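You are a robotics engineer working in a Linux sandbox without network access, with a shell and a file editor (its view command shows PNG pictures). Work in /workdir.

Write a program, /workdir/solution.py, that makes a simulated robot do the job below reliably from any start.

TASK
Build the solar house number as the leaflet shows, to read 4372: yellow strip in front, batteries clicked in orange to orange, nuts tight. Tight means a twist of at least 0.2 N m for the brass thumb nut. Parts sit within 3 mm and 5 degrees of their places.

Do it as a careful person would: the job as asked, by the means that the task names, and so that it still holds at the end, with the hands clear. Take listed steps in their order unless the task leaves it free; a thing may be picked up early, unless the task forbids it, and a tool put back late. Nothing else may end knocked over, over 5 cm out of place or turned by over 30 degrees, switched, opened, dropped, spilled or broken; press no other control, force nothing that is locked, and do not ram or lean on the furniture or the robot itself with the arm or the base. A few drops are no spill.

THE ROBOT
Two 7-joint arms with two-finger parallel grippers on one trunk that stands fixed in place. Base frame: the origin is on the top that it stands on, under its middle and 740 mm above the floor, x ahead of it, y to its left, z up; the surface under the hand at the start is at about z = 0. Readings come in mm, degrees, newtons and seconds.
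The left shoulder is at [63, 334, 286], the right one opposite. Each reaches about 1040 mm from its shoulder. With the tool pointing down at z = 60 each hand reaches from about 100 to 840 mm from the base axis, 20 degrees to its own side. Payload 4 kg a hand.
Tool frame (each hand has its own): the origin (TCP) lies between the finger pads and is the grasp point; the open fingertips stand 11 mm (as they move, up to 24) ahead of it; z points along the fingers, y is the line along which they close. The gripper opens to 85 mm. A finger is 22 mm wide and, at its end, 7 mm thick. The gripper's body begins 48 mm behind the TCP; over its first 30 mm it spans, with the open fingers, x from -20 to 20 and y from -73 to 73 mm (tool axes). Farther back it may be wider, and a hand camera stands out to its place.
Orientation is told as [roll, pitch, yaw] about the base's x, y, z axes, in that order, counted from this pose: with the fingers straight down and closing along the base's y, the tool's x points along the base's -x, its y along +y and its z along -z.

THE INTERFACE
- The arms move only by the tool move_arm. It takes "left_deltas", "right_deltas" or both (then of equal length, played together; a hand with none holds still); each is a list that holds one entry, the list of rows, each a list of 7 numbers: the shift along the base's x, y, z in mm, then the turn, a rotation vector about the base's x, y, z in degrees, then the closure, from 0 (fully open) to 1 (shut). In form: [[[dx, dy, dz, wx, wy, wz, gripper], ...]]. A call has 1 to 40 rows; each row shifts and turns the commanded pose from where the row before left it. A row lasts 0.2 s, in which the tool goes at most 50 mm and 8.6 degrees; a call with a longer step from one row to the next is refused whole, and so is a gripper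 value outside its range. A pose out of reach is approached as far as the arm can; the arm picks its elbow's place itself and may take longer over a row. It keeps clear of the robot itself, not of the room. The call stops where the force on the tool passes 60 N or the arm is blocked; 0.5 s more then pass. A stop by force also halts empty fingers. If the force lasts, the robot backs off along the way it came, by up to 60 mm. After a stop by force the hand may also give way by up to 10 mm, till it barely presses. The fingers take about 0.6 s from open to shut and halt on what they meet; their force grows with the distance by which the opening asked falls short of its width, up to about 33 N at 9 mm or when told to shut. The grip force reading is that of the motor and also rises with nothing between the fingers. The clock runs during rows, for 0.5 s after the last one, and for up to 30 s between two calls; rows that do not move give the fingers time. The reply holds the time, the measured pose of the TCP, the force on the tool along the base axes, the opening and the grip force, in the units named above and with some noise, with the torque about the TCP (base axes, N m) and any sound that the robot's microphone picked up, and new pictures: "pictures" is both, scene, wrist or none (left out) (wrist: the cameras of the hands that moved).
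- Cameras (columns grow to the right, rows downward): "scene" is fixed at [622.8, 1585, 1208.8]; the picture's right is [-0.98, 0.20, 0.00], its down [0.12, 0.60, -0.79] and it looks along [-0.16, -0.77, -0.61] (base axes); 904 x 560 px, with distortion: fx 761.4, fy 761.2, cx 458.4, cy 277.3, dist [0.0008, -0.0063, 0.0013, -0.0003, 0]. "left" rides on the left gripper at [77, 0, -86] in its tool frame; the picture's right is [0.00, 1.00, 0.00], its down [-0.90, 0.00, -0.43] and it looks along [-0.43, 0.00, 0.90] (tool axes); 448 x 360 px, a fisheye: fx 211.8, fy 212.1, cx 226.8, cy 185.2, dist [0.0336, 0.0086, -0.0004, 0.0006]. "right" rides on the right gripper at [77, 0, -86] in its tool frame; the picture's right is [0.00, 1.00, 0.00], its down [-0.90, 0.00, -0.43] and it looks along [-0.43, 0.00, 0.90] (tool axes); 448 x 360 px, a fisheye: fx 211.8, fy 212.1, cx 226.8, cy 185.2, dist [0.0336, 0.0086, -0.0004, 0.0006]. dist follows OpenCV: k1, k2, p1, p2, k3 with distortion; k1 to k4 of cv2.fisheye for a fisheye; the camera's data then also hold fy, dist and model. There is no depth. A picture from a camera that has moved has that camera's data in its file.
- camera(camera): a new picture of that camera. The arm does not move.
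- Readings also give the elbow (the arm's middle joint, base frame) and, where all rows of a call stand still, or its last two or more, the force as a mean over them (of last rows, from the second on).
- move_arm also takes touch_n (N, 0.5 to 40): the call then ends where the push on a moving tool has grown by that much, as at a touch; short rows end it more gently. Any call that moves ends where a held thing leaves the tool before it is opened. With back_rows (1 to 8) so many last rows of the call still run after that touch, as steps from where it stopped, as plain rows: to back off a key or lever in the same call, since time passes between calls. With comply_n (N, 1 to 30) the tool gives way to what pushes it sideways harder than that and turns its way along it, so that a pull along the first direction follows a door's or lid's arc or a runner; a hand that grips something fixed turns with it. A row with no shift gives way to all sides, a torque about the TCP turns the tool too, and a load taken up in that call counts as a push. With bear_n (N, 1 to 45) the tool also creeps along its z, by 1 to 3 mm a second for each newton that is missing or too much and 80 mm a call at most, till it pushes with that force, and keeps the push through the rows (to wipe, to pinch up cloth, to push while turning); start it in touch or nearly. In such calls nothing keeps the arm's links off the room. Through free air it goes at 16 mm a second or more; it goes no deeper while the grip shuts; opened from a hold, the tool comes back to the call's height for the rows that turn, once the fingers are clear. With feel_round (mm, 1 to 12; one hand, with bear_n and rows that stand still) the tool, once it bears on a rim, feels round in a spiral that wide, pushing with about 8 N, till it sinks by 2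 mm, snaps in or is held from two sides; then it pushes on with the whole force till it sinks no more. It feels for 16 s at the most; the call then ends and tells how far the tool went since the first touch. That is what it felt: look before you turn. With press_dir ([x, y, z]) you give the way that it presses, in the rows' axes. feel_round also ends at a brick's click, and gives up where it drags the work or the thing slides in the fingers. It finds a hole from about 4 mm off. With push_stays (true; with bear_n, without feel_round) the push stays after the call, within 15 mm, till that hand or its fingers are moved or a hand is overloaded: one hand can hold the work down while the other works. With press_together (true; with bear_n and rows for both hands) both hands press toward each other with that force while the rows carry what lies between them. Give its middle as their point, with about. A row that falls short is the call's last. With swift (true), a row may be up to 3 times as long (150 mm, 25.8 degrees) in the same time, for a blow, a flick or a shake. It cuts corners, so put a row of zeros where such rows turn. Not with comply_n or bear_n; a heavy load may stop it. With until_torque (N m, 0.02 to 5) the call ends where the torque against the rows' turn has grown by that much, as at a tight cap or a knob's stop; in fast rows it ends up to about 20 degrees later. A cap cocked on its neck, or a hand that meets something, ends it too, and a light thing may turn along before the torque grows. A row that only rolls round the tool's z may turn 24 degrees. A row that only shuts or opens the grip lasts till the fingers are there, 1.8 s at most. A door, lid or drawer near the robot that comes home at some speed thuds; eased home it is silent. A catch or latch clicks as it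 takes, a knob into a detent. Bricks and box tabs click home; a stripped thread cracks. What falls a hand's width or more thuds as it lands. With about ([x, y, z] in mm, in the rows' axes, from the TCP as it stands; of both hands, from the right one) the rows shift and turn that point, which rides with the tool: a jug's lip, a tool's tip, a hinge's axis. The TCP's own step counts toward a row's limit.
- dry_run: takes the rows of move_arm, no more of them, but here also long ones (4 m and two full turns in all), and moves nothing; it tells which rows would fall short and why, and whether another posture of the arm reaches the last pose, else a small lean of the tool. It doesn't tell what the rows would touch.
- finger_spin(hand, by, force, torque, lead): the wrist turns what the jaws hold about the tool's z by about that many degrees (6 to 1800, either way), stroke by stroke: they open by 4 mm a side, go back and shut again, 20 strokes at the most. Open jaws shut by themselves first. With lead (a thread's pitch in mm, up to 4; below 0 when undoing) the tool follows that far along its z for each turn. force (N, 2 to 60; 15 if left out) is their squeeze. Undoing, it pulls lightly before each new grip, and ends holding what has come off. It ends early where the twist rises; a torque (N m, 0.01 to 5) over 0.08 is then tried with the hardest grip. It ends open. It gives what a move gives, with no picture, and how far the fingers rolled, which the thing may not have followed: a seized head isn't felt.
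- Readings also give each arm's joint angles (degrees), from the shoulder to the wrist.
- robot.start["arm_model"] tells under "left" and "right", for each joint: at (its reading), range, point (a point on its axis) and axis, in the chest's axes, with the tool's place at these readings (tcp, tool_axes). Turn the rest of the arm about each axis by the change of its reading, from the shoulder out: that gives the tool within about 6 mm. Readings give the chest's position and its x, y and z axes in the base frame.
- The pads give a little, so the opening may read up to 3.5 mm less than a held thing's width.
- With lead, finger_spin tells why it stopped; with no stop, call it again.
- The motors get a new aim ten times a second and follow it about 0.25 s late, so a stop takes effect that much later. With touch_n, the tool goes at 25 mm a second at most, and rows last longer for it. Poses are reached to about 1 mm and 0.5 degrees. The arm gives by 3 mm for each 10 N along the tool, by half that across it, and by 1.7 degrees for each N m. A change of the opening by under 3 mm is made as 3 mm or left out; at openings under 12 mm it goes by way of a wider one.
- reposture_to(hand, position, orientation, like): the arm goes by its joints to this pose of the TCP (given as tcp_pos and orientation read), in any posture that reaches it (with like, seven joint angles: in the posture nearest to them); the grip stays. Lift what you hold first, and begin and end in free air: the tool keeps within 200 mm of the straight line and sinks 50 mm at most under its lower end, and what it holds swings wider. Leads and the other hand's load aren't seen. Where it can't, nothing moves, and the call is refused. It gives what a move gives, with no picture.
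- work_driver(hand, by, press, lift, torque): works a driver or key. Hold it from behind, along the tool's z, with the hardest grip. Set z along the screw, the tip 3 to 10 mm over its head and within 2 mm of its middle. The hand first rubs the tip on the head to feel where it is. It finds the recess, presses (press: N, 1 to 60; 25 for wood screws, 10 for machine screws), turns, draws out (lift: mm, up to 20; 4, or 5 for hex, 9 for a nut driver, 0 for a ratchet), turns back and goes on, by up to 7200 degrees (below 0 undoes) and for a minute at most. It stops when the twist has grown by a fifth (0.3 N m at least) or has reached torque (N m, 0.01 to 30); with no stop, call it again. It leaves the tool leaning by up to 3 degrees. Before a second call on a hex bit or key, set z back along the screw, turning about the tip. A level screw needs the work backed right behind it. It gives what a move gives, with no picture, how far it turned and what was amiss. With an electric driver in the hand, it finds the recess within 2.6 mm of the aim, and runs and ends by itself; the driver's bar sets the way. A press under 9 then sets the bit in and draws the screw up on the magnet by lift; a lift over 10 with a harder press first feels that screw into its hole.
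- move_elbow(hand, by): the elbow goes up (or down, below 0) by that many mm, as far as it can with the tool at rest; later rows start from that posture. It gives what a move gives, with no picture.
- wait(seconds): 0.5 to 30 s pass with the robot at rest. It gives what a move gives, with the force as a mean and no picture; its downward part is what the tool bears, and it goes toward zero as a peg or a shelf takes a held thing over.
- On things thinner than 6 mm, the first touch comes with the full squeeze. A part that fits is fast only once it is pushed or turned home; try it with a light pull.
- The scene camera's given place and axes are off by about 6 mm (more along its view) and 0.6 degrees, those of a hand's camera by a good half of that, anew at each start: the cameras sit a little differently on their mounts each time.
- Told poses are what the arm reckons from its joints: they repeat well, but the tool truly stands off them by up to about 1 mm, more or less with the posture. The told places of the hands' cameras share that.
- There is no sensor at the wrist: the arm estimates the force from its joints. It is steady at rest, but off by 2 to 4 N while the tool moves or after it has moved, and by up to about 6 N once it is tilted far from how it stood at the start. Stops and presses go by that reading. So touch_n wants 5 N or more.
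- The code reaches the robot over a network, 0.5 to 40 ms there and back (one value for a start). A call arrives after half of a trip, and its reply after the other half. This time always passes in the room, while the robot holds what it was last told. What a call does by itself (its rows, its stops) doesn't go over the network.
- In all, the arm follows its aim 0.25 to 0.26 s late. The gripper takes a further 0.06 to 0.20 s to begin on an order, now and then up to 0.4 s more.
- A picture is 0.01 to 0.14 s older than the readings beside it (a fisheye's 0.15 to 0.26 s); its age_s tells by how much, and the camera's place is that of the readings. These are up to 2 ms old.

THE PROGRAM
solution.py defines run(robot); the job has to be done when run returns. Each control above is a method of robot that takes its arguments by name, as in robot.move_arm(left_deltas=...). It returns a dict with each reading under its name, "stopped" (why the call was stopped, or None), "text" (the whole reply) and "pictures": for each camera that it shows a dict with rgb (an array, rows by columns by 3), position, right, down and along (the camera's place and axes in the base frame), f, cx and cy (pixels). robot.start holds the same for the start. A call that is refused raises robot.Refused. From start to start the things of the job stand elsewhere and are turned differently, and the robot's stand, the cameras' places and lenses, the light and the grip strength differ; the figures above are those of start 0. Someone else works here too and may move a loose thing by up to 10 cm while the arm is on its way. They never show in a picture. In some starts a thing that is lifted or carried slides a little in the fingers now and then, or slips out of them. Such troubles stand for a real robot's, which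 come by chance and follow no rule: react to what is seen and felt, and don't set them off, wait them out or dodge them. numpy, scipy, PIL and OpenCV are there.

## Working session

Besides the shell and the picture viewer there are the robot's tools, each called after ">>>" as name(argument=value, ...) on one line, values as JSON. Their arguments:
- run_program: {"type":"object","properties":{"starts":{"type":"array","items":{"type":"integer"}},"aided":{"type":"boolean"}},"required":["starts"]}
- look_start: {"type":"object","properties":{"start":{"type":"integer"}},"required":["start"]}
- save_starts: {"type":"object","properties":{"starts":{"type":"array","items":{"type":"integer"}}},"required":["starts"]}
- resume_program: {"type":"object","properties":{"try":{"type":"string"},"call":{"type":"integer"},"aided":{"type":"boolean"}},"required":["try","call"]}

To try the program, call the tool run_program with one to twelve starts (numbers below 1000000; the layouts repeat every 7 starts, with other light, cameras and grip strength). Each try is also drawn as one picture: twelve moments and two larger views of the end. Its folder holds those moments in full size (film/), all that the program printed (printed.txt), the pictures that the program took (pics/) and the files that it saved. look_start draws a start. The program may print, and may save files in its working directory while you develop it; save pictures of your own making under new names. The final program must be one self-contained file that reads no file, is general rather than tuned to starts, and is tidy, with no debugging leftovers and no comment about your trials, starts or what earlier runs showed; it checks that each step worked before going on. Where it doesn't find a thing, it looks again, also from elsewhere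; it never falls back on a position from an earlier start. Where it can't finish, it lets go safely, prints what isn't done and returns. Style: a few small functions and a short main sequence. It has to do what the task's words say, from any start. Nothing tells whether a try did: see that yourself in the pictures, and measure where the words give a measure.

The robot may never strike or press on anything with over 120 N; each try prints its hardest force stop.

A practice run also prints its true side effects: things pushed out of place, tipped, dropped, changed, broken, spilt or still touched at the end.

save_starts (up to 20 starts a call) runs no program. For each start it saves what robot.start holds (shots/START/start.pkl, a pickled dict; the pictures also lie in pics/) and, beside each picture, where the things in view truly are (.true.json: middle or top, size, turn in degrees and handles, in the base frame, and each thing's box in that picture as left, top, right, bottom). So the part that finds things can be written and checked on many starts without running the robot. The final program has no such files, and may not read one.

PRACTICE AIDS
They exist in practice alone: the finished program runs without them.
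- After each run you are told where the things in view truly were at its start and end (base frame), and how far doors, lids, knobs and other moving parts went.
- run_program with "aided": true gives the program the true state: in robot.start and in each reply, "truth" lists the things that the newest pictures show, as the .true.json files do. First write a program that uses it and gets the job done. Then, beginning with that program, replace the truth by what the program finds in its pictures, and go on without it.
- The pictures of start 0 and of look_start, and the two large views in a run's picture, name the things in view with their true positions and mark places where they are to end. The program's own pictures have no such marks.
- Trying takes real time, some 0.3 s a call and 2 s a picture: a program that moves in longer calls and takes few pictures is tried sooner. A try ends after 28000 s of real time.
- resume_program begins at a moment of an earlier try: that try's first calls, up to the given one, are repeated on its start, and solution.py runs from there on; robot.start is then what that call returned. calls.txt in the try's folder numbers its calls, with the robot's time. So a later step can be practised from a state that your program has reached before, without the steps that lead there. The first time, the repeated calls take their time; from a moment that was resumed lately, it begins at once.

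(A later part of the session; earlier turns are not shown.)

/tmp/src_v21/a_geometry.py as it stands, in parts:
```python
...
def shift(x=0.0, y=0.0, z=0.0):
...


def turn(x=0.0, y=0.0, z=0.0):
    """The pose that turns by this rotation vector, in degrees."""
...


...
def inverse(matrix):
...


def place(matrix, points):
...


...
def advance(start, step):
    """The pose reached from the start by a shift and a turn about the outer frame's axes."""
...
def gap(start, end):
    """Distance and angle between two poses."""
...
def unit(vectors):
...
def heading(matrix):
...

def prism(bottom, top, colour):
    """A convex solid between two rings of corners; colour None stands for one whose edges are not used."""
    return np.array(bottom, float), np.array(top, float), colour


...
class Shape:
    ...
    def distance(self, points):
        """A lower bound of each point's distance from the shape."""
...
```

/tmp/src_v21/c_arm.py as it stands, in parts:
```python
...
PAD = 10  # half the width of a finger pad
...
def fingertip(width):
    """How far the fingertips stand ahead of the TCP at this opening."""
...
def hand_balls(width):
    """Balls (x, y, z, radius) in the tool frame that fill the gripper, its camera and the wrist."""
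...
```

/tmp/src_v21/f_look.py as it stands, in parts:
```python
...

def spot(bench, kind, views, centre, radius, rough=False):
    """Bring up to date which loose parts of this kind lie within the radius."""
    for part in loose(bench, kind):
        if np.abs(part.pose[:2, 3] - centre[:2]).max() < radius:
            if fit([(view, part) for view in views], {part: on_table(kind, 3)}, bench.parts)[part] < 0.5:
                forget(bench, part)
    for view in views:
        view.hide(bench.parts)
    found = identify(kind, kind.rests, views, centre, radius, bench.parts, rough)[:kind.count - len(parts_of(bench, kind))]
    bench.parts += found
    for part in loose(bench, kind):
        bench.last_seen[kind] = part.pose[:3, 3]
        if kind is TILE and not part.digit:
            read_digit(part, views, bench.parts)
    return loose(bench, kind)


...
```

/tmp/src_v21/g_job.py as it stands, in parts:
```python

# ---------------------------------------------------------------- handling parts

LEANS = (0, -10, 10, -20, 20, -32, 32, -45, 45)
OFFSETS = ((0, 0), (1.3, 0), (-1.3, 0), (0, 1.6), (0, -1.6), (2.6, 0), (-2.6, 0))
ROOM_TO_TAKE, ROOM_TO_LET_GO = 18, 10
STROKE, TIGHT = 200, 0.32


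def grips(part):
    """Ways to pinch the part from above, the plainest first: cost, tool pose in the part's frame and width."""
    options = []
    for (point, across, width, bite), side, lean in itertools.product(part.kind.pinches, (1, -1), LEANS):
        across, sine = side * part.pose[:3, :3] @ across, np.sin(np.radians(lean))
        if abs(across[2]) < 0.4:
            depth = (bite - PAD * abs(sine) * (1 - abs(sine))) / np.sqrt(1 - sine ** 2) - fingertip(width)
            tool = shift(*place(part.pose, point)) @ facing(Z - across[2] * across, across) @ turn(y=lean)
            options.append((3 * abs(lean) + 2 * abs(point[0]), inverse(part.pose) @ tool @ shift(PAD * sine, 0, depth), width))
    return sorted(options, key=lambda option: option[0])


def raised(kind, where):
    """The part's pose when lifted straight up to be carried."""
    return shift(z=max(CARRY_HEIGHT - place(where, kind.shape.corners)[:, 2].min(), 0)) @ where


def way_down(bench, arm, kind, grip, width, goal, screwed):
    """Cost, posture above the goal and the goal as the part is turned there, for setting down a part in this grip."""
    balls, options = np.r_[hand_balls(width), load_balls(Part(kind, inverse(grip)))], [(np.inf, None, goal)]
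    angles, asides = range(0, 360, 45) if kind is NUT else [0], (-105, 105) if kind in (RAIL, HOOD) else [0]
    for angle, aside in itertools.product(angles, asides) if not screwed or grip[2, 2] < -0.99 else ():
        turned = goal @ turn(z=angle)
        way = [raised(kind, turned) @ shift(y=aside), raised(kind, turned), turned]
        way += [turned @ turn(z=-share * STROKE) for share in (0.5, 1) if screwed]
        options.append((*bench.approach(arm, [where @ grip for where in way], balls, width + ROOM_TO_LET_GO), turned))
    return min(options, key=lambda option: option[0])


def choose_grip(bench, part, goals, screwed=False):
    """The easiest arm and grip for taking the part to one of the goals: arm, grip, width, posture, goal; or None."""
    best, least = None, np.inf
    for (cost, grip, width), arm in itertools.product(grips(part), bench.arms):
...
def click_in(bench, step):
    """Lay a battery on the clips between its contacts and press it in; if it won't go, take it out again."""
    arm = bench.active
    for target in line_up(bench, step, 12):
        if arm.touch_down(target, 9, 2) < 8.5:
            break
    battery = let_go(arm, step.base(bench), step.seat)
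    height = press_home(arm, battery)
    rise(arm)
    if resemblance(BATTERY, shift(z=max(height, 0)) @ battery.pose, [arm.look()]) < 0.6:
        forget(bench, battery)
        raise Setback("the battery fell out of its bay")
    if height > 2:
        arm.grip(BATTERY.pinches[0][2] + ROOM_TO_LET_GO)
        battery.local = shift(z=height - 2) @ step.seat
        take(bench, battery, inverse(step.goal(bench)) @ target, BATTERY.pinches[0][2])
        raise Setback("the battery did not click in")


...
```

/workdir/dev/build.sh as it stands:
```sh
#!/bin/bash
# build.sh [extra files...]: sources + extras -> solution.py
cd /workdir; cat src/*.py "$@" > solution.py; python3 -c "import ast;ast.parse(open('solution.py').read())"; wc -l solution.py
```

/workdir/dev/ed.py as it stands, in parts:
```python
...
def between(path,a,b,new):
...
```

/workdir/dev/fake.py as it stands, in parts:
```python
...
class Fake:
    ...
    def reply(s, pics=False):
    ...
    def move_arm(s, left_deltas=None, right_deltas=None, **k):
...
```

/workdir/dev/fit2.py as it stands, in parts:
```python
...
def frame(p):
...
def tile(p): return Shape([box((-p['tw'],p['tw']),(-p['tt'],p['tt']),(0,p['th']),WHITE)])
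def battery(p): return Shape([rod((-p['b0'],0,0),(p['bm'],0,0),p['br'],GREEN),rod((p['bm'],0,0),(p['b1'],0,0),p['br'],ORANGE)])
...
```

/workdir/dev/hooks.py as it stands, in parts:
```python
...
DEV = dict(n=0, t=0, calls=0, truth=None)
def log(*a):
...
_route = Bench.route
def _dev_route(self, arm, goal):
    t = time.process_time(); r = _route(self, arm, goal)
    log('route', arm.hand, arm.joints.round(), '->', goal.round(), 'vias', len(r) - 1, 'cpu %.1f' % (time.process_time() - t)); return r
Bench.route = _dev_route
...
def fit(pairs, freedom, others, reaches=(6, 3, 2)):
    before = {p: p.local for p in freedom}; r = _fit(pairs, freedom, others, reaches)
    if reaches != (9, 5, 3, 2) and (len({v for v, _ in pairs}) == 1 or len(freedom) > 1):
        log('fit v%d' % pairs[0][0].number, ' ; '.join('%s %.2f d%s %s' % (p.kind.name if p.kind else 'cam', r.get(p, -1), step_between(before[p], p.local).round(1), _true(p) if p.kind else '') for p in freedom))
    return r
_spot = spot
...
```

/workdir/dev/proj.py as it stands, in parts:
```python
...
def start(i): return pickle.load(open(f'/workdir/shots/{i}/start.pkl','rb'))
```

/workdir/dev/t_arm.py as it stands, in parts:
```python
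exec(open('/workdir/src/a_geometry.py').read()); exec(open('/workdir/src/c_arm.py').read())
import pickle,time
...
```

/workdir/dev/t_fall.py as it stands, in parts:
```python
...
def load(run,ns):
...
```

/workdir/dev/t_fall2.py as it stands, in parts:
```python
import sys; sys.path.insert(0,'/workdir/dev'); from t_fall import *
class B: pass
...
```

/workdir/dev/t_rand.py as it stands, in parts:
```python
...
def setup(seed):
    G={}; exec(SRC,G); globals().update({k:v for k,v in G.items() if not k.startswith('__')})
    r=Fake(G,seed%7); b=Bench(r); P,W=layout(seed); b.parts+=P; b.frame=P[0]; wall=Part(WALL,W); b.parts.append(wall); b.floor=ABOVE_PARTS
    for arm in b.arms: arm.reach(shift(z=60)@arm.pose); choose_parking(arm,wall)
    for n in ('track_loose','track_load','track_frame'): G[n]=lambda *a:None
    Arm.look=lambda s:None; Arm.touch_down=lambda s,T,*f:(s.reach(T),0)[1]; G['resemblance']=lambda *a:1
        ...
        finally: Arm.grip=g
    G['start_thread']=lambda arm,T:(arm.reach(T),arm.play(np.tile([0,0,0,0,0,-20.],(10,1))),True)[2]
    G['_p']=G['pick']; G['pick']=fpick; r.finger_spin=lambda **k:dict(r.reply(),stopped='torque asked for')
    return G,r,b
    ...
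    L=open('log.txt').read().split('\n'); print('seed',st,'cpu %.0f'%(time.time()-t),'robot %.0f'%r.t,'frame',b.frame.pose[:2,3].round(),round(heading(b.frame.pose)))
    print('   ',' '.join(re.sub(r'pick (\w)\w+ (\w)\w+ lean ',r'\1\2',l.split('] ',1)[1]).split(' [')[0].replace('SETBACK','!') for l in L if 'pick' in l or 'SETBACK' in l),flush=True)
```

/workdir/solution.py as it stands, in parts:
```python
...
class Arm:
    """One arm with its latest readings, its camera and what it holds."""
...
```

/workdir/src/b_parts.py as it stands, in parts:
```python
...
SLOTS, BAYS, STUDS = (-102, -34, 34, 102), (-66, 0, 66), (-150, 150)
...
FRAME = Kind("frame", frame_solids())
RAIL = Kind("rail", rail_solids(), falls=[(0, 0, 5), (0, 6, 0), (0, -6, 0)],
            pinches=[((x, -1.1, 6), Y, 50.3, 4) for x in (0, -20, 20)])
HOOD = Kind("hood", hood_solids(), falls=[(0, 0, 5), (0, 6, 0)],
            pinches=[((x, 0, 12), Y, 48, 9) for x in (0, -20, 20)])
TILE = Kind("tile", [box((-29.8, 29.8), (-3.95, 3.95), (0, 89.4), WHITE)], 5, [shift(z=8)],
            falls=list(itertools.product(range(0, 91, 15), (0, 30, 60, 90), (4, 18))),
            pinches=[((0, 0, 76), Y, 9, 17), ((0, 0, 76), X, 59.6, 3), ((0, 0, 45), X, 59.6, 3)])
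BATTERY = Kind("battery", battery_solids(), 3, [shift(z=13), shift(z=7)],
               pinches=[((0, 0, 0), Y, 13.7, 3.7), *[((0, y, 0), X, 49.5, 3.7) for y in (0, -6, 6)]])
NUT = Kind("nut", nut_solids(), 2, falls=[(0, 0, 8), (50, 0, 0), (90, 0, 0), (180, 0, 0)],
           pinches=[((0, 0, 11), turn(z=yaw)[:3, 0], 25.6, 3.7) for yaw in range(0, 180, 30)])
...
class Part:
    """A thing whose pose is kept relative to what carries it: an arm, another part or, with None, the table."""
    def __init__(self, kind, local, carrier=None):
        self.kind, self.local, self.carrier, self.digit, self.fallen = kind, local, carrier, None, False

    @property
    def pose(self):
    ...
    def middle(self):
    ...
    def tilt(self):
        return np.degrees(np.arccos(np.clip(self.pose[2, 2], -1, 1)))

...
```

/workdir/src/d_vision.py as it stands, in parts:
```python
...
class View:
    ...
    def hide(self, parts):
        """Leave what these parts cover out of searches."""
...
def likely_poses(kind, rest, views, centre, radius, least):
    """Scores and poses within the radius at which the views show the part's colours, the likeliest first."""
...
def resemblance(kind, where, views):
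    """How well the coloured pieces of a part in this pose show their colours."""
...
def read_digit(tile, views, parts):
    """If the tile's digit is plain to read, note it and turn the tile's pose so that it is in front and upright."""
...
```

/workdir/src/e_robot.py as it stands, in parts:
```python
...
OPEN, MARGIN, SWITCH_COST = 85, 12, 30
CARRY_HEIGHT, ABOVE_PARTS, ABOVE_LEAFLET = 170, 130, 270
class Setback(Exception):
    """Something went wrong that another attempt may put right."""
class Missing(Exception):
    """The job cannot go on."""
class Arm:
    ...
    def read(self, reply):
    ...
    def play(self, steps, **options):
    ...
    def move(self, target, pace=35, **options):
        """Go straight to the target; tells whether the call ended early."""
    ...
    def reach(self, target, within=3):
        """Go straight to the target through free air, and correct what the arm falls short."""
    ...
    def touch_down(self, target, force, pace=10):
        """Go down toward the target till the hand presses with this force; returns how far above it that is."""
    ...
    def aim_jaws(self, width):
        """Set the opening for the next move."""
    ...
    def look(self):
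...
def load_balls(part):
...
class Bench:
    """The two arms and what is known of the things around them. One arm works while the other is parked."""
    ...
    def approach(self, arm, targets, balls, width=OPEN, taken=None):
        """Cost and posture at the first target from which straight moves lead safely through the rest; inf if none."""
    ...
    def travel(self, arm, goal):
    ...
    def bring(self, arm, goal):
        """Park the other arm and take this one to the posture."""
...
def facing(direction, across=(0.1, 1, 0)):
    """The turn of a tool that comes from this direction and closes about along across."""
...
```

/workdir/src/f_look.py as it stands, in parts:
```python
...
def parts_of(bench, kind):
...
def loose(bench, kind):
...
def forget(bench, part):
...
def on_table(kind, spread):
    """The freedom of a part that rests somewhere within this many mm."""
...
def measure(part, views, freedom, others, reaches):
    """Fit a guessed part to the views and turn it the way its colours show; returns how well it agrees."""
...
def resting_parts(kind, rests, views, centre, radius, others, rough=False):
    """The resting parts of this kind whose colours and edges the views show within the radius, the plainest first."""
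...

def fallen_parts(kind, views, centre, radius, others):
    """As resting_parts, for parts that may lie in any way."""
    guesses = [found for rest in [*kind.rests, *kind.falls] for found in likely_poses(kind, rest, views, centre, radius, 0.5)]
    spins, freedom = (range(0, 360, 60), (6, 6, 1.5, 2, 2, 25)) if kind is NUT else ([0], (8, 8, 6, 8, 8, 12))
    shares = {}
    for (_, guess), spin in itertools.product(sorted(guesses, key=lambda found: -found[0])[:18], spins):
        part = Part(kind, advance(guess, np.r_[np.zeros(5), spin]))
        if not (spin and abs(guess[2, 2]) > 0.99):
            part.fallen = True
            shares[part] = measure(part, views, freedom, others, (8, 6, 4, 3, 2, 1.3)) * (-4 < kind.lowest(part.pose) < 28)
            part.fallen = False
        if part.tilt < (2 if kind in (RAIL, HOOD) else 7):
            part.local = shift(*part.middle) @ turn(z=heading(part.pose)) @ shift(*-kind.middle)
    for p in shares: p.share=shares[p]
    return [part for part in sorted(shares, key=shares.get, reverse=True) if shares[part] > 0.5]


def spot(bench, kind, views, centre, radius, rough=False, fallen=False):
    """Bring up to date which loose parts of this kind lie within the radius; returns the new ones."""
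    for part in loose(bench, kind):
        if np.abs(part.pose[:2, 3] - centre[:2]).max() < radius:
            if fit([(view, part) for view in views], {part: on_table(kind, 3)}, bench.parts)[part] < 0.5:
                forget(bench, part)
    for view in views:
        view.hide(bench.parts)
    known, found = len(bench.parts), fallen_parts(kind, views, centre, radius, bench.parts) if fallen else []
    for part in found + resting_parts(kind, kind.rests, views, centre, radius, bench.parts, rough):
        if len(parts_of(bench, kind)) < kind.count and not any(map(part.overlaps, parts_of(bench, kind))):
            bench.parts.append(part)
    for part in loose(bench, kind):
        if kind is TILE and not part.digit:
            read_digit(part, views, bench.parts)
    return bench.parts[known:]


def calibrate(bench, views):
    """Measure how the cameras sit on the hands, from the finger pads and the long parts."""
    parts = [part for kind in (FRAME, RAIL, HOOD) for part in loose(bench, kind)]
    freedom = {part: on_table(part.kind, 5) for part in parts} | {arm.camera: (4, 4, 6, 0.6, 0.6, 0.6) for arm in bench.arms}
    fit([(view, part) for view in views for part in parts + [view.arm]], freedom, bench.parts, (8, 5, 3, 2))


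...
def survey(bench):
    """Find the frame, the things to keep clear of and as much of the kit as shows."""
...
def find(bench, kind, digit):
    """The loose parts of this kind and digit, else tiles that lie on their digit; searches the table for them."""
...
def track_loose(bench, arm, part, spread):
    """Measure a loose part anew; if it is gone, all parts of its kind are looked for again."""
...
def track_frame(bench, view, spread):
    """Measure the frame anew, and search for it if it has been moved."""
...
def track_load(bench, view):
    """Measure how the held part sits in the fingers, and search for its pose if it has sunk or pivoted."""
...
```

```bash
cd /workdir; python3 - <<'E'
import sys; sys.path.insert(0,'dev'); from ed import *
between('src/f_look.py','def fallen_parts','def calibrate','''def fallen_parts(kind, views, centre, radius, others):
    """The parts of this kind that the views show lying in any way within the radius, with how well they agree."""
    guesses = [found for rest in [*kind.rests, *kind.falls] for found in likely_poses(kind, rest, views, centre, radius, 0.5)]
    spins, freedom = (range(0, 360, 60), (6, 6, 1.5, 2, 2, 25)) if kind is NUT else ([0], (8, 8, 6, 8, 8, 12))
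    shares = {}
    for (_, guess), spin in itertools.product(sorted(guesses, key=lambda found: -found[0])[:18], spins):
        if spin and abs(guess[2, 2]) > 0.99:
            continue
        part = Part(kind, advance(guess, np.r_[np.zeros(5), spin]))
        part.fallen = True
        share = measure(part, views, freedom, others, (8, 6, 4, 3, 2, 1.3))
        part.fallen = False
        if share > 0.5 and -4 < kind.lowest(part.pose) < 28:
            shares[part] = share
            if part.tilt < (2 if kind in (RAIL, HOOD) else 7):
                part.local = shift(*part.middle) @ turn(z=heading(part.pose)) @ shift(*-kind.middle)
                measure(part, views, on_table(kind, 4), others, (4, 2))
    return shares


def spot(bench, kind, views, centre, radius, rough=False, fallen=False):
    """Bring up to date which loose parts of this kind lie within the radius; returns the new ones."""
    for part in loose(bench, kind):
        if np.abs(part.pose[:2, 3] - centre[:2]).max() < radius:
            if fit([(view, part) for view in views], {part: on_table(kind, 3)}, bench.parts)[part] < 0.5:
                forget(bench, part)
    for view in views:
        view.hide(bench.parts)
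    known, shares = len(bench.parts), dict.fromkeys(resting_parts(kind, kind.rests, views, centre, radius, bench.parts, rough), 0.6)
    shares |= fallen_parts(kind, views, centre, radius, bench.parts) if fallen else {}
    for part in sorted(shares, key=shares.get, reverse=True):
        if len(parts_of(bench, kind)) < kind.count and not any(map(part.overlaps, parts_of(bench, kind))):
            bench.parts.append(part)
    for part in loose(bench, kind):
        if kind is TILE and not part.digit:
            read_digit(part, views, bench.parts)
    return bench.parts[known:]


''')
sub('src/b_parts.py',[("        self.kind, self.local, self.carrier, self.digit, self.fallen = kind, local, carrier, None, False\n",
"        self.kind, self.local, self.carrier = kind, local, carrier\n        self.digit, self.grip, self.fallen = None, None, False\n")])
open('src/g_job.py','w').write('''

# ---------------------------------------------------------------- handling parts

LEANS = (0, -10, 10, -20, 20, -32, 32, -45, 45)
OFFSETS = ((0, 0), (1.3, 0), (-1.3, 0), (0, 1.6), (0, -1.6), (2.6, 0), (-2.6, 0))
ROOM_TO_LET_GO, STROKE, TIGHT = 10, 200, 0.32


def opening(width):
    """How far the jaws open to go down round a part this wide."""
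    return min(width + 18, 70)


def grips(part):
    """Ways to pinch the part from above, the plainest first: cost, tool pose in the part's frame and width."""
    options = []
    for (point, across, width, bite), side, lean in itertools.product(part.kind.pinches, (1, -1), LEANS):
        point, across = place(part.pose, point), side * part.pose[:3, :3] @ across
        sine, cosine = np.sin(np.radians(lean)), np.cos(np.radians(lean))
        if part.kind is NUT:  # the pads stay centred on its rim
            aside, depth = 0, min(bite, (point[2] - NUT.lowest(part.pose) - 1.3 - PAD * abs(sine)) / cosine)
        else:  # the pads' lowest corner comes to the pinch
            aside, depth = PAD * sine, (bite - PAD * abs(sine) * (1 - abs(sine))) / cosine
        if abs(across[2]) < 0.72 and depth > -0.5:
            tool = shift(*point) @ facing(Z - across[2] * across, across) @ turn(y=lean) @ shift(aside, 0, depth - fingertip(width))
            cost = 3 * abs(lean) + 60 * abs(across[2]) + 2 * np.linalg.norm((point - part.middle)[:2]) + width / 2
            options.append((cost, inverse(part.pose) @ tool, width))
    return sorted(options, key=lambda option: option[0])


def misgiving(bench, tool):
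    """A cost for grips like those that have failed."""
    return sum(50 * (tool[:3, 1] @ failed[:3, 1]) ** 20 + 50 * (gap(tool, failed)[1] < 5)
               for failed in bench.failed if gap(tool, failed)[0] < 30)


def drawn_back(tool, distance):
    """The tool pose drawn up by this distance in the plane between the pads."""
    return shift(*distance * unit(Z - tool[2, 1] * tool[:3, 1])) @ tool


def raised(kind, where):
    """The part's pose when lifted straight up to be carried."""
    return shift(z=max(CARRY_HEIGHT - kind.lowest(where), 0)) @ where


def way_down(bench, arm, kind, grip, width, goal, screwed=False):
    """Cost, posture above the goal and the goal as the part is turned there, for setting down a part in this grip."""
    balls, options = np.r_[hand_balls(width), load_balls(Part(kind, inverse(grip)))], [(np.inf, None, goal)]
    angles, asides = range(0, 360, 45) if kind is NUT else [0], (-105, 105) if kind in (RAIL, HOOD) else [0]
    for angle, aside in itertools.product(angles, asides):
        turned = goal @ turn(z=angle)
        way = [raised(kind, turned) @ shift(y=aside), raised(kind, turned), turned]
        way += [turned @ turn(z=-share * STROKE) for share in (0.5, 1) if screwed]
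        lean = gap(facing(Z, (turned @ grip)[:3, 1] * [1, 1, 0]), turned @ grip)[1]
        if lean < (8 if screwed else 72):
            cost, posture = bench.approach(arm, [where @ grip for where in way], balls, width + ROOM_TO_LET_GO)
            options.append((cost + lean ** 2 / 20, posture, turned))
    return min(options, key=lambda option: option[0])


def choose_grip(bench, part, goals, screwed=False):
    """The easiest arm and grip for taking the part to one of the goals: arm, grip, width, posture, goal; or None."""
    best, least = None, np.inf
    for (cost, grip, width), arm in itertools.product(grips(part), bench.arms):
        tool = part.pose @ grip
        cost += SWITCH_COST * (arm is not bench.active) + misgiving(bench, tool)
        if cost < least - 15 and not (screwed and grip[2, 2] > -0.99):
            way = [raised(part.kind, part.pose) @ grip, drawn_back(tool, 45), tool]
            taking, posture = bench.approach(arm, way, hand_balls(opening(width)), opening(width), part)
            for goal in goals if cost + taking < least else ():
                total = cost + taking + way_down(bench, arm, part.kind, grip, width, goal, screwed)[0]
                if total < least:
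                    best, least = (arm, grip, width, posture, goal), total
                    break
    return best


def take(bench, part, grip, width):
    """Go down round the part, shut the fingers on it and lift it."""
    arm = bench.active
    bench.failed.append(part.pose @ grip)
    arm.move(part.pose @ grip, touch_n=12)
    error = inverse(arm.pose) @ part.pose @ grip
    if np.linalg.norm(error[:3, 3]) > 2.5:
        raise Setback(f"the fingers did not get down round the {part.kind.name}")
    arm.grip(0)
    if abs(arm.width - width) > 3:
        forget(bench, part)
        raise Setback(f"the fingers missed the {part.kind.name}")
    bench.failed.pop()
    part.local, part.carrier, arm.load = shift(error[0, 3], 0, error[2, 3]) @ inverse(grip), arm, part
    rise(arm)


def pick(bench, part, arm, grip, width, posture):
    arm.grip(opening(width))
    bench.bring(arm, posture)
    track_loose(bench, arm, part, 4)
    arm.reach(drawn_back(part.pose @ grip, 45))
    track_loose(bench, arm, part, 2)
    bench.bare.append(Part(part.kind, part.pose))
    take(bench, part, grip, width)


def rise(arm):
    """Go up clear of the parts; jaws that are tilted sideways first draw back along their pads."""
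    def lowest():
        return arm.load.kind.lowest(arm.load.pose) if arm.load else arm.pose[2, 3] - 25

    if abs(arm.pose[2, 1]) > 0.1 and lowest() < 80:
        arm.reach(drawn_back(arm.pose, 35))
    if lowest() < CARRY_HEIGHT - 5:
        arm.reach(shift(z=CARRY_HEIGHT - lowest()) @ arm.pose)


def let_go(arm, carrier, where):
    part, arm.load = arm.load, None
    part.carrier, part.grip, part.local = carrier, inverse(part.local), where
    arm.grip(arm.width + ROOM_TO_LET_GO)


def carry(bench, goals, screwed=False):
    """Take the held part to above the first goal at which it can be set down; returns that as it is turned there."""
    arm = bench.active
    for goal in goals:
        cost, posture, turned = way_down(bench, arm, arm.load.kind, inverse(arm.load.local), float(arm.width), goal, screwed)
        if cost < np.inf:
            bench.bring(arm, posture)
            return turned
    raise Setback(f"the {arm.load.kind.name} cannot be set down in this grip")


def holding(arm, where):
    """The tool pose that puts the held part there."""
    return where @ inverse(arm.load.local)


def on_the_spot(part, tilt):
    """Poses at various headings in which the part, tilted this much about its x, rests where it is now."""
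    turns = [turn(z=yaw) @ turn(x=tilt) @ shift(*-part.kind.middle) for yaw in range(0, 360, 45)]
    return [shift(*part.middle[:2], max(part.kind.lowest(part.pose), 0) - part.kind.lowest(where)) @ where for where in turns]


def spare_places(bench, part):
    """Upright poses for the part: where it has fallen, and places that its like, the rail or the hood have left bare."""
    places = on_the_spot(part, 0) if part.tilt > 45 and part.kind.lowest(part.pose) < 4 else []
    for bare in [bare for bare in bench.bare if bare.tilt < 1]:
        if bare.kind is part.kind:
            places += [bare.pose, bare.pose @ turn(z=180)]
        elif bare.kind in (RAIL, HOOD) and part.kind in (BATTERY, NUT):
            places += [bare.pose @ shift(x) @ part.kind.rests[-1] for x in (0, -70, 70, -130, 130)]
    return [where for where in places if all(
        other.kind.shape.distance(place(inverse(other.pose) @ where, part.kind.shape.corners)).min() > 12
        for other in bench.parts if other is not part)]


def put_down(bench, goals):
    arm = bench.active
    goal = carry(bench, [shift(z=slack) @ goal for goal in goals for slack in (0, 4, 10)])
    with contextlib.suppress(Setback):
        track_load(bench, arm.look())
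    arm.reach(holding(arm, shift(z=25) @ goal), 0.5)
    height = arm.touch_down(holding(arm, goal), 8, 3)
    let_go(arm, None, shift(z=height) @ goal)
    rise(arm)


def restage(bench, part, goal):
    """Stand the part where it can be taken to the goal; one that is upside down is first laid on its back."""
    places = [where for where in spare_places(bench, part)
              if choose_grip(bench, Part(part.kind, where), [goal], part.kind is NUT)]
    plan = choose_grip(bench, part, places)
    if not plan and part.tilt > 100:
        plan = choose_grip(bench, part, [shift(z=3) @ where for where in on_the_spot(part, -90)])
    if not plan:
        raise Missing(f"the {part.kind.name} is out of reach")
    pick(bench, part, *plan[:4])
    put_down(bench, [plan[4]])
    forget(bench, part)


def fetch(bench, step):
    """Get a part for this step into a hand, putting it down on the way if it needs another grip."""
    goal = step.goal(bench)
    for _ in range(6):
        parts = sorted(find(bench, step.kind, step.digit), key=lambda part: gap(part.pose, goal)[0] + 10 * part.tilt)
        for part in parts:
            if part.kind is HOOD and gap(part.pose, goal)[1] > 90:
                part.local = part.local @ turn(z=180)
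            plan = part.digit == step.digit and choose_grip(bench, part, [goal], step.kind is NUT)
            if plan:
                return pick(bench, part, *plan[:4])
        restage(bench, parts[0], goal)
    raise Missing(f"the {step.kind.name} cannot be brought into a good grip")


# ---------------------------------------------------------------- the steps of the leaflet

def line_up(bench, step, entry):
    """Hold the part just over where it enters, entry mm above its seat, at one small offset after another.

    Yields the tool pose at which the part would be seated.
    """
    arm = bench.active
    turned = inverse(step.goal(bench)) @ carry(bench, [step.goal(bench)], step.kind is NUT)
    view = arm.look()
    track_load(bench, view)
    track_frame(bench, view, 4)
    arm.reach(holding(arm, raised(step.kind, step.goal(bench) @ turned)))
    for offset in OFFSETS:
        arm.reach(holding(arm, shift(z=entry + 14) @ step.goal(bench) @ turned))
        view = arm.look()
        track_load(bench, view)
        if step.kind not in (RAIL, HOOD):
            track_frame(bench, view, 1.5)
        target = holding(arm, step.goal(bench) @ shift(*offset) @ turned)
        arm.reach(shift(z=entry + 4) @ target, 0.4)
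        yield target
        arm.reach(shift(z=entry + 6 + target[2, 3] - arm.pose[2, 3]) @ arm.pose)
    raise Setback(f"the {step.kind.name} does not go in")


def circle(arm):
    """Press lightly and go round in small circles, so that what rests on a rim finds its way in."""
    shares = np.linspace(0, 1, 37)
    path = 2.4 * np.sin(np.pi * shares) * np.exp(6j * np.pi * shares)
    arm.play([[step.real, step.imag, 0, 0, 0, 0] for step in np.diff(path)], bear_n=7, press_dir=[0, 0, -1])


def slot_in(bench, step):
    """Tiles slide down between the posts, the rail and the hood over the studs."""
    arm, entry = bench.active, {TILE: 66, RAIL: 23, HOOD: 13}[step.kind]
    for target in line_up(bench, step, entry):
        height = arm.touch_down(target, 10)
        if height > entry / 6 + 1 and step.kind is not TILE:
            circle(arm)
            height = arm.touch_down(shift(z=target[2, 3] - arm.pose[2, 3]) @ arm.pose, 10)
        if height <= entry / 6 + 1:
            return let_go(arm, step.base(bench), step.seat)


def lay_battery(bench, step):
    """Lay a battery on the clips between its contacts."""
    for target in line_up(bench, step, 12):
        if bench.active.touch_down(target, 9, 2) < 8.5:
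            return let_go(bench.active, step.base(bench), step.seat)


def press_on(arm, point, force):
    """Press on a part with shut fingertips; returns how far above the point its top then is."""
    arm.reach(shift(z=25) @ arm.pose)
    arm.grip(0)
    lowest = np.clip(-20 * arm.pose[2, 0], -1, 1) * PAD, 0, fingertip(0)
    on_top = shift(*point - place(arm.pose, lowest)) @ arm.pose
    arm.reach(shift(z=14) @ on_top)
    height = arm.touch_down(on_top, force, 3)
    arm.reach(shift(z=25) @ on_top)
    return height


def check_present(bench, part, height):
    """Make sure that the part shows this far above its seat."""
    if resemblance(part.kind, shift(z=height) @ part.pose, [bench.active.look()]) < 0.5:
        forget(bench, part)
        raise Setback(f"the {part.kind.name} fell out of its place")


def click_in(bench, battery):
    """Press a battery home; if it won't go, take it out again."""
    arm, width = bench.active, BATTERY.pinches[0][2]
    height = press_on(arm, place(battery.pose, (0, 0, 6.9)), 38)
    rise(arm)
    check_present(bench, battery, max(height, 0))
    if height > 2:
        arm.grip(width + ROOM_TO_LET_GO)
        take(bench, battery, shift(z=height - 2) @ battery.grip, width)
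        raise Setback("the battery did not click in")


def start_nut(bench, step):
    """Feel a nut onto its stud and give it a first turn."""
    arm, target = bench.active, next(line_up(bench, step, 6))
    arm.move(shift(z=4) @ target, 1, touch_n=6)
    arm.play(np.zeros((3, 6)), bear_n=10, feel_round=3, press_dir=[0, 0, -1])
    rows, centre = np.tile([0, 0, 0, 0, 0, -STROKE / 10], (10, 1)), arm.load.pose[:3, 3] - arm.pose[:3, 3]
    arm.play(rows, bear_n=8, press_dir=[0, 0, -1], about=centre.tolist())
    seat = shift(*arm.load.pose[:2, 3], step.goal(bench)[2, 3]) @ turn(z=heading(target @ arm.load.local))
    let_go(arm, step.base(bench), inverse(step.base(bench).pose) @ seat)


def tighten(bench, nut):
    """Run a nut down and tighten it; if it doesn't get tight on its seat, take it off again."""
    arm, width = bench.active, NUT.pinches[0][2]
    grip = shift(*place(nut.pose, (0, 0, 9.5 + fingertip(width)))) @ facing(Z, (nut.pose @ nut.grip)[:3, 1])

    def spin(**options):
        arm.aim_jaws(width + ROOM_TO_LET_GO)
        arm.reach(shift(z=max(arm.pose[2, 3] - grip[2, 3], 0)) @ grip @ turn(z=STROKE / 2))
        arm.reach(grip)
        arm.read(arm.robot.finger_spin(hand=arm.hand, **options))
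        return str(arm.reply["stopped"])

    for _ in range(4):
        if "torque asked for" in spin(by=720, torque=TIGHT, lead=1):
            if press_on(arm, place(nut.pose, (0, 0, 16)), 8) < 2.5:
                return
            break
        check_present(bench, nut, 2)
    for _ in range(2):
        spin(by=-1800, torque=2 * TIGHT, lead=-1)
        if arm.width < width + 3:
            nut.local, nut.carrier, arm.load = inverse(arm.pose) @ shift(z=6) @ nut.pose, arm, nut
            arm.grip(0)
            raise Setback("the nut does not get tight")
    raise Missing("the nut is stuck")


class Step:
    """One part to be fitted: what it is, on which part it is seated and where, how it is put there and made fast."""

    def __init__(self, name, kind, base_kind, seat, put=slot_in, fasten=None, digit=None):
        self.name, self.kind, self.base_kind, self.seat = name, kind, base_kind, seat
        self.put, self.fasten, self.digit = put, fasten, digit

    def base(self, bench):
        return parts_of(bench, self.base_kind)[0]

    def goal(self, bench):
        return self.base(bench).pose @ self.seat


STEPS = [*[Step(f"tile {digit}", TILE, FRAME, shift(x, 0, 14), digit=digit) for x, digit in zip(SLOTS, "4372")],
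         Step("rail", RAIL, FRAME, shift(z=106)),
         *[Step(f"battery {n}", BATTERY, RAIL, shift(x, 0, 18), lay_battery, click_in) for n, x in enumerate(BAYS, 1)],
         Step("hood", HOOD, FRAME, shift(z=117)),
         *[Step(f"nut {n}", NUT, FRAME, shift(x, 0, 123), start_nut, tighten) for n, x in enumerate(STUDS, 1)]]


def recover(bench, put_back):
    """After a setback, come up clear of the parts and, if asked, put the held one back where it was taken."""
    arm, part = bench.active, bench.active.load
    if part and arm.width < 4:
        forget(bench, part)
        arm.load = None
    if not arm.load:
        arm.grip(arm.width + ROOM_TO_LET_GO)
    rise(arm)
    if arm.load and put_back:
        put_down(bench, [bench.bare[-1].pose, *spare_places(bench, part)])
        forget(bench, part)


def carry_out(bench, step):
    part = None
    for attempt in range(12):
        try:
            if attempt:
                recover(bench, put_back=attempt % 3 == 0)
            if part not in bench.parts or part.carrier is not step.base(bench):
                if not bench.active.load:
                    fetch(bench, step)
                part = bench.active.load
                step.put(bench, step)
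            if step.fasten:
                step.fasten(bench, part)
            return rise(bench.active)
        except Setback as setback:
            reason = setback
    raise Missing(reason)


def run(robot):
    bench, remaining = Bench(robot), list(STEPS)
    try:
        survey(bench)
        while remaining:
            carry_out(bench, remaining[0])
            remaining.pop(0)
    except (Setback, Missing) as reason:
        print(f"Not done: {', '.join(step.name for step in remaining)} ({reason})")
    with contextlib.suppress(Setback):
        recover(bench, put_back=True)
        bench.travel(bench.active, bench.active.parked)
''')
sub('dev/hooks.py',[("""def _dev_route(self, arm, goal):
    t = time.process_time(); r = _route(self, arm, goal)""","""def _dev_route(self, arm, goal, c):
    t = time.process_time(); r = _route(self, arm, goal, c)"""),("'vias', len(r) - 1,","'c', c, 'vias', len(r) - 1,"),
("""def spot(bench, kind, views, centre, radius, rough=False):
    r = _spot(bench, kind, views, centre, radius, rough); log('spot', kind.name, [(p.pose[:2, 3].round().tolist(), round(heading(p.pose)), p.digit) for p in r]); return r""",
"""def spot(bench, kind, views, centre, radius, rough=False, fallen=False):
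    t = time.process_time(); r = _spot(bench, kind, views, centre, radius, rough, fallen)
    log('spot', kind.name, [v.number for v in views] if fallen else '', [(p.middle.round().tolist(), round(heading(p.pose)), round(p.tilt), p.digit, 'new' * (p in r)) for p in loose(bench, kind)], 'cpu %.0f' % (time.process_time() - t))
    if fallen: log('truth', [(t['name'][7:10], t['centre'], t['yaw'], t['tilt']) for t in DEV['truth'] or [] if kind.name in t['name'] and 'rack' not in t['name']])
    return r"""),
("if reaches != (9, 5, 3, 2) and","if reaches not in ((9, 5, 3, 2), (8, 6, 4, 3, 2, 1.3)) and")])
E
grep -n "ROOM_TO_TAKE\|last_seen\|identify\|vantages" src/*.py; dev/build.sh dev/hooks.py; for r in 020_start0 020_start1; do dev/lg.sh $r "reply.*(spin|roll)" 420 | head -5; done
```

```text
1568 solution.py
[314 t614] reply left [496.5 300.4 151.6] f [0.9, 0.1, -0.9] w 38.0 | None | fingers rolled: 720.0 / strokes: 5
[317 t670] reply left [495.6 300.4 148.2] f [0.5, 0.2, -0.8] w 38.0 | None | fingers rolled: 720.0 / strokes: 5
[320 t706] reply left [495.6 300.2 147.3] f [-0.4, -0.1, -1.1] w 38.0 | the twist at the wrist rose to the torque asked for | fingers rolled: 304.0 / strokes: 4
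[360 t837] reply left [293.9 78.3 153.5] f [-0.1, -0.3, -0.7] w 38.8 | None | fingers rolled: 720.0 / strokes: 5
[363 t893] reply left [294.1 78.5 152.5] f [1.0, -0.5, 0.0] w 38.8 | None | fingers rolled: 720.0 / strokes: 5
[280 t590] reply left [469.8 351.4 152.3] f [1.0, -0.1, -0.6] w 38.4 | None | fingers rolled: 720.0 / strokes: 5
[283 t646] reply left [470.2 351.3 150.1] f [1.0, -0.4, -1.3] w 38.0 | None | fingers rolled: 720.0 / strokes: 5
[286 t683] reply left [469.4 351.8 148.9] f [1.3, -0.4, -0.9] w 38.0 | the twist at the wrist rose to the torque asked for | fingers rolled: 289.0 / strokes: 4
[363 t939] reply left [260.4 135 148.3] f [-0.1, 0.1, -1.0] w 38.9 | None | fingers rolled: 720.0 / strokes: 5
[366 t996] reply left [261.5 134.6 147.8] f [1.5, -0.4, -0.2] w 38.9 | None | fingers rolled: 720.0 / strokes: 5
```

```bash
cd /workdir; python3 - <<'E'
import sys; sys.path.insert(0,'dev'); from ed import *
sub('src/a_geometry.py',[("""def prism(""","""def slant(matrix):
    return np.degrees(np.arccos(np.clip(matrix[2, 2], -1, 1)))


def prism(""")])
sub('src/b_parts.py',[("return np.degrees(np.arccos(np.clip(self.pose[2, 2], -1, 1)))","return slant(self.pose)")])
sub('src/g_job.py',[("lean = gap(facing(Z, (turned @ grip)[:3, 1] * [1, 1, 0]), turned @ grip)[1]","lean = 180 - slant(turned @ grip)"),
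("""    check_present(bench, battery, max(height, 0))
""","""    if resemblance(BATTERY, shift(z=max(height, 0)) @ battery.pose, [arm.look()]) < 0.6:
        forget(bench, battery)
        raise Setback("the battery fell out of its bay")
"""),
("""        return str(arm.reply["stopped"])
""","""        if arm.width < width - 3:
            forget(bench, nut)
            raise Setback("the nut fell off its stud")
        return str(arm.reply["stopped"])
"""),
("""    for _ in range(4):
        if "torque asked for" in spin(by=720, torque=TIGHT, lead=1):
            if press_on(arm, place(nut.pose, (0, 0, 16)), 8) < 2.5:
                return
            break
        check_present(bench, nut, 2)
""","""    tight = any("torque asked for" in spin(by=720, torque=TIGHT, lead=1) for _ in range(4))
    if tight and press_on(arm, place(nut.pose, (0, 0, 16)), 8) < 2.5:
        return
""")])
between('src/g_job.py','def check_present','def click_in','')
s=open('dev/t_rand.py').read()
s=s.replace("""    G['start_thread']=lambda arm,T:(arm.reach(T),arm.play(np.tile([0,0,0,0,0,-20.],(10,1))),True)[2]
""","""    def finspect(bench,kind,point):
        new=[p for p in G['GONE'] if p.kind is kind]; bench.parts+=new; G['GONE']=[p for p in G['GONE'] if p not in new]; return []
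    _f=G['forget']; G['GONE']=[]; G['forget']=lambda b,p:(G['GONE'].append(p),_f(b,p)); G['inspect']=finspect
""").replace("r.finger_spin=lambda **k:dict(r.reply(),stopped='torque asked for')","r.finger_spin=lambda **k:(r.w.update({k['hand']:38}),dict(r.reply(),stopped='torque asked for'))[1]")
open('dev/t_rand.py','w').write(s)
E
dev/build.sh dev/hooks.py; export OMP_NUM_THREADS=1 OPENBLAS_NUM_THREADS=1; (python3 dev/t_rand.py 0 1 2 > /tmp/r1.txt 2>&1 &) ; python3 dev/t_rand.py 3 4 5 6; while pgrep -f t_rand.py >/dev/null; do sleep 2; done; cat /tmp/r1.txt
```

```text
1567 solution.py
seed 3 cpu 13 robot 310 frame [301. 294.] -89
    tl0 tl0 tl0 tl0 rr32 br10 br0 br0 hr0 nl0 nl0
seed 4 cpu 83 robot 343 frame [258. -32.] -83
    tl0 tl10 tl0 tr10 rl10 bl0 bl10 br32 hr0 nr32 nr0 nr10 nr0
seed 5 cpu 10 robot 303 frame [340. 297.] -103
    tl0 tl10 tl0 tl0 rr0 bl0 bl0 bl10 hl0 nl0 nl0
seed 6 cpu 15 robot 308 frame [340. 304.] -95
    tl0 tl0 tl0 tl0 rr10 bl10 bl10 bl0 hl0 nl0 nl0
seed 0 cpu 12 robot 280 frame [395. 189.] -132
    tl0 tl0 tl0 tl0 rr0 br0 br10 bl32 hl0 nl0 nr0
seed 1 cpu 93 robot 328 frame [365. 244.] -134
    tl0 tl0 tl0 tl0 rr10 br10 br0 br0 hr0 nr0 nl0 nl10 nl0
seed 2 cpu 66 robot 401 frame [250.  48.] -72
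    tl0 tr10 tl0 tl0 rl0 bl0 bl0 bl10 bl10 hl0 nl20 nr0 nr32 nr0
```

```bash
cd /workdir; python3 - <<'E'
import sys; sys.path.insert(0,'dev'); from ed import *
sub('src/g_job.py',[("""    pick(bench, part, *plan[:4])
    put_down(bench, [plan[4]])
    forget(bench, part)
""","""    fallen = part.tilt > 1
    pick(bench, part, *plan[:4])
    put_down(bench, [plan[4]])
    if fallen:
        forget(bench, part)
""")])
open('dev/x3.py','w').write('''
# ---- experiment: disturb parts before their step, then let the program recover
X3 = dict(done=set(), things={}, g=None, drop=False)
_read3 = Arm.read
def _x3_read(self, reply):
    for t in reply.get('truth') or []:
        if any(w in t['name'] for w in ('rack', 'rest', 'box', 'tin', 'case')) or not any(k in t['name'] for k in ('tile', 'nut', 'battery', 'rail', 'hood', 'frame', 'leaflet')): X3['things'][t['name']] = t
    _read3(self, reply)
Arm.read = _x3_read
def free_spots(b, part, room):
    P = place(b.frame.pose, [(x, y, 0) for x in range(-450, 451, 30) for y in range(-270, 151, 30)])
    ok = np.ones(len(P), bool)
    for o in b.parts:
        if o is not part: ok &= o.kind.shape.distance(place(inverse(o.pose), P + 10 * Z)) > room
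    for t in X3['things'].values():
        if np.max(t['size']) < 500:
            q = np.abs(place(inverse(shift(*t['centre']) @ turn(z=t['yaw'])), P)[:, :2]) - np.array(t['size'][:2]) / 2
            ok &= np.linalg.norm(np.maximum(q, 0), axis=1) > room
    P = P[ok]; return P[np.linalg.norm(P - part.middle, axis=1).argsort()]
def lay(b, part, tilts, spots):
    for p in spots[:12:3]:
        goals = [turn(z=yaw) @ tilts @ shift(*-part.kind.middle) for yaw in X3['g'].permutation(8) * 45 + X3['g'].uniform(0, 45)]
        plan = choose_grip(b, part, [shift(p[0], p[1], 2 - part.kind.lowest(w)) @ w for w in goals[:4]])
        if plan:
            pick(b, part, *plan[:4]); put_down(b, [plan[4]]); return True
    log('X3 no plan')
_rise3 = rise
def rise(arm):
    if X3['drop'] and arm.load:
        X3['drop'] = False; g = X3['g']; k = g.integers(2, 5); pace = g.uniform(25, 35); w = float(arm.width)
        rows = [[0, 0, pace, 0, 0, 0, 1.0 if i < k else 1 - (w + 4) / 85] for i in range(5)]
        arm.robot.move_arm(**{arm.hand + '_deltas': [rows]}); DEV['calls'] += 1; log('X3 DROP', arm.load.kind.name); arm.grip(0)
    _rise3(arm)
_fetch3 = fetch
def fetch(b, step):
    if step.name not in X3['done']:
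        X3['done'].add(step.name); g = X3['g']
        mode = g.choice({TILE: ['slip', 'slip', 'faceup', 'facedown', 'edge'], BATTERY: ['slip'], NUT: ['side', 'inverted', 'side', 'inverted', 'slip']}.get(step.kind, ['slip', 'none']))
        log('X3 mode', mode)
        if mode == 'slip': X3['drop'] = True
        elif mode != 'none':
            part = min(find(b, step.kind, step.digit), key=lambda p: gap(p.pose, step.goal(b))[0]); spots = free_spots(b, part, 75 if step.kind is TILE else 60)
            tilts = dict(faceup=turn(x=-40), facedown=turn(x=40), edge=turn(y=90), side=turn(x=90), inverted=turn(x=90))[mode]
            if lay(b, part, tilts, spots):
                if mode == 'inverted': lay(b, part, turn(x=180), [part.middle])
                del b.bare[-1 if mode == 'inverted' else len(b.bare):]
                forget(b, part); log('X3 laid', mode, part.middle)
    return _fetch3(b, step)
_line3 = line_up
def line_up(b, step, entry):
    for n, t in enumerate(_line3(b, step, entry)):
        if n == 0 and step.kind in (RAIL, HOOD):
            d = shift(*step.goal(b)[:3, :3] @ [X3['g'].uniform(-1, 1), X3['g'].choice([-2.2, 2.2]), 0]); t = d @ t; log('X3 offset', d[:3, 3]); b.active.reach(shift(z=entry + 4) @ t, 0.4)
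        yield t
_run3 = run
def run(robot):
    X3['g'] = np.random.default_rng(int(abs(robot.start['pictures']['left']['f']) * 1000)); spin = robot.finger_spin
    STEPS[:] = [s for s in STEPS if s.name not in ('tile 2', 'battery 3')]; STEPS[-1].fasten = None
    _run3(robot)
''')
E
dev/build.sh dev/hooks.py; cp solution.py /tmp/sol_plan.py; export OMP_NUM_THREADS=1 OPENBLAS_NUM_THREADS=1; (SOL=/tmp/sol_plan.py nohup python3 dev/t_rand.py $(seq 10 29) > /tmp/r1.txt 2>&1 &); (SOL=/tmp/sol_plan.py nohup python3 dev/t_rand.py $(seq 30 49) > /tmp/r2.txt 2>&1 &); python3 -c "
import json
for t in json.load(open('/workdir/shots/3/pics/000_scene.true.json'))['things']: print(t['name'],t['size'])" | sort -u
```

```text
1569 solution.py
brass thumb nut [26.0, 26.0, 16.0]
cell rest [130.0, 68.0, 8.0]
grooved tile rack [230.0, 150.0, 22.0]
house number frame [330.0, 80.0, 129.0]
lamp rail [330.0, 50.0, 22.0]
leaflet [420.0, 193.0, 265.0]
number five tile [60.0, 9.0, 90.0]
number four tile [60.0, 9.0, 90.0]
number seven tile [60.0, 9.0, 90.0]
number three tile [60.0, 9.0, 90.0]
number two tile [60.0, 9.0, 90.0]
solar light battery [50.0, 14.0, 14.0]
solar panel hood [330.0, 48.0, 24.0]
```

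```bash
cd /workdir; cat shots/*/pics/*.true.json | grep -o '"name": "[^"]*"' | sort | uniq -c; cat > dev/t_flip.py <<'E'
"""Planner test for fallen parts: t_flip.py layouts..."""
import sys; sys.path.insert(0,'/workdir/dev'); import t_rand; from t_rand import *
for st in map(int,sys.argv[1:]):
  for name,kname,rot in (('tile 4','TILE',(90,0,0)),('tile 4','TILE',(0,90,0)),('tile 4','TILE',(180,0,0)),('tile 4','TILE',(30,0,0)),('nut 1','NUT',(90,0,0)),('nut 1','NUT',(50,0,0)),('nut 1','NUT',(180,0,0))):
    os.makedirs(f'/tmp/w/f{st}',exist_ok=True); os.chdir(f'/tmp/w/f{st}')
    if os.path.exists('log.txt'): os.remove('log.txt')
    G,r,b=setup(st); globals().update({k:v for k,v in G.items() if not k.startswith('__')}); t=time.time(); s=[s for s in STEPS if s.name==name][0]; g=np.random.default_rng(st)
    P=[p for p in loose(b,s.kind) if p.digit==s.digit]; p=P[0]
    for q in P[1:]: b.parts.remove(q)
    if s.kind is NUT:
        for k,z in ((RAIL,106),(HOOD,117)): q=loose(b,k)[0]; b.bare.append(Part(k,q.pose)); q.carrier=b.frame; q.local=shift(z=z)
    b.bare.append(Part(p.kind,p.pose)); c=place(p.pose,(0,75*(s.kind is TILE and rot[0]!=30),0)); w=turn(z=g.uniform(0,360) if rot[0]!=30 else heading(p.pose))@turn(*rot)@shift(*-p.kind.middle); p.local=shift(c[0],c[1],-p.kind.lowest(w))@w
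    out='ok'
    try: carry_out(b,s)
    except Missing as e: out='MISSING %s'%e
    L=open('log.txt').read().split('\n'); print(st,name,rot,c[:2].round(),out,'cpu %.0f'%(time.time()-t),' '.join(re.sub(r'pick (\w)\w+ (\w)\w+ lean ',r'\1\2',l.split('] ',1)[1]).split(' [')[0].replace('SETBACK','!') for l in L if 'pick' in l or 'SETBACK' in l),flush=True)
E
export OMP_NUM_THREADS=1 OPENBLAS_NUM_THREADS=1; SOL=/tmp/sol_plan.py timeout 560 python3 dev/t_flip.py 0 3
```

```text
    120 "name": "brass thumb nut"
     48 "name": "cell rest"
     57 "name": "grooved tile rack"
     60 "name": "house number frame"
     60 "name": "lamp rail"
     57 "name": "leaflet"
     57 "name": "number five tile"
     60 "name": "number four tile"
     60 "name": "number seven tile"
     60 "name": "number three tile"
     60 "name": "number two tile"
    180 "name": "solar light battery"
     60 "name": "solar panel hood"
     12 "name": "wall plug box"
0 tile 4 (90, 0, 0) [725. 346.] ok cpu 4 tl20 tl0
0 tile 4 (0, 90, 0) [725. 346.] ok cpu 6 tl45 tl0
0 tile 4 (180, 0, 0) [725. 346.] MISSING the tile is out of reach cpu 17 
0 tile 4 (30, 0, 0) [659. 382.] ok cpu 1 tl30
0 nut 1 (90, 0, 0) [ 50. 100.] ok cpu 52 nr32 nl0
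0 nut 1 (50, 0, 0) [ 50. 100.] ok cpu 37 nr20 nl0
0 nut 1 (180, 0, 0) [ 50. 100.] MISSING the nut cannot be set down in this grip cpu 248 nr20 ! no free way for the arm ! the nut cannot be set down in this grip ! the nut cannot be set down in this grip nr20 ! no free way for the arm ! the nut cannot be set down in this grip ! the nut cannot be set down in this grip nr20 ! no free way for the arm ! the nut cannot be set down in this grip ! the nut cannot be set down in this grip nr20 ! no free way for the arm ! the nut cannot be set down in this grip ! the nut cannot be set down in this grip
3 tile 4 (90, 0, 0) [386. 592.] ok cpu 7 tl45 tl0
3 tile 4 (0, 90, 0) [386. 592.] ok cpu 9 tl32 tl0
3 tile 4 (180, 0, 0) [386. 592.] MISSING the tile is out of reach cpu 15 
3 tile 4 (30, 0, 0) [314. 611.] ok cpu 1 tl30
3 nut 1 (90, 0, 0) [ 140. -104.] ok cpu 83 nl32 nl0
```

```bash
cd /workdir; python3 - <<'E'
import sys; sys.path.insert(0,'dev'); from ed import *
sub('src/g_job.py',[("[shift(z=3) @ where for where in on_the_spot(part, -90)]","[shift(z=10) @ where for where in on_the_spot(part, -90)]"),
("""    bench.failed.append(part.pose @ grip)
    arm.move(part.pose @ grip, touch_n=12)""","""    arm.move(part.pose @ grip, touch_n=12)"""),
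("""    bench.failed.pop()
""","""    bench.failed = [tool for tool in bench.failed if gap(tool, arm.pose)[1] > 5]
"""),
("""    arm.grip(opening(width))
""","""    bench.failed.append(part.pose @ grip)
    arm.grip(opening(width))
"""),
("""*spare_places(bench, part)])
""","""*spare_places(bench, part)])
        bench.failed.append(part.pose @ part.grip)
""")])
E
grep -E "route|SETBACK" /tmp/w/f0/log.txt | head -12 | cut -c1-220; cat /tmp/r1.txt /tmp/r2.txt | grep -B0 -A2 MISSING | cut -c1-200; grep -c seed /tmp/r1.txt /tmp/r2.txt
```

```text
[3 t2] route left [  33.   22.   75.   74.  -21.   99. -142.] -> [-110.    9.    0.   74.   -0.   97.    0.] c 30 vias 0 cpu 0.1
[6 t11] route right [ 46.  20.  -0.  76.   0.  85. 134.] -> [95. 37.  0. 78.  5. 84. 13.] c 30 vias 1 cpu 0.2
[13 t23] route right [95. 37.  0. 78.  5. 84. 13.] -> [ 137.   57.   22.   82.   36.   91. -122.] c 30 vias -1 cpu 3.9
[13 t23] route right [95. 37.  0. 78.  5. 84. 13.] -> [ 137.   57.   22.   82.   36.   91. -122.] c 20 vias -1 cpu 4.3
[13 t23] route right [95. 37.  0. 78.  5. 84. 13.] -> [ 137.   57.   22.   82.   36.   91. -122.] c 12 vias -1 cpu 4.0
[13 t23] route right [95. 37.  0. 78.  5. 84. 13.] -> [ 137.   57.   22.   82.   36.   91. -122.] c 6 vias -1 cpu 3.7
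[13 t23] SETBACK no free way for the arm
[13 t23] SETBACK the nut cannot be set down in this grip
[13 t23] SETBACK the nut cannot be set down in this grip
[22 t33] route right [95. 37.  0. 78.  5. 84. 13.] -> [ 137.   57.   22.   82.   36.   91. -122.] c 30 vias -1 cpu 4.0
[22 t33] route right [95. 37.  0. 78.  5. 84. 13.] -> [ 137.   57.   22.   82.   36.   91. -122.] c 20 vias -1 cpu 3.9
[22 t33] route right [95. 37.  0. 78.  5. 84. 13.] -> [ 137.   57.   22.   82.   36.   91. -122.] c 12 vias -1 cpu 3.9
MISSING rail the rail is out of reach [[115.0, 20.0]]
seed 10 cpu 7 robot 121 frame [246.  41.] -78
    tl0 tr0 tl0 tl20
--
MISSING rail the rail is out of reach [[116.0, -13.0]]
seed 31 cpu 10 robot 108 frame [289.  -8.] -91
    tr0 tr0 tr20 tl32
/tmp/r1.txt:3
/tmp/r2.txt:3
```

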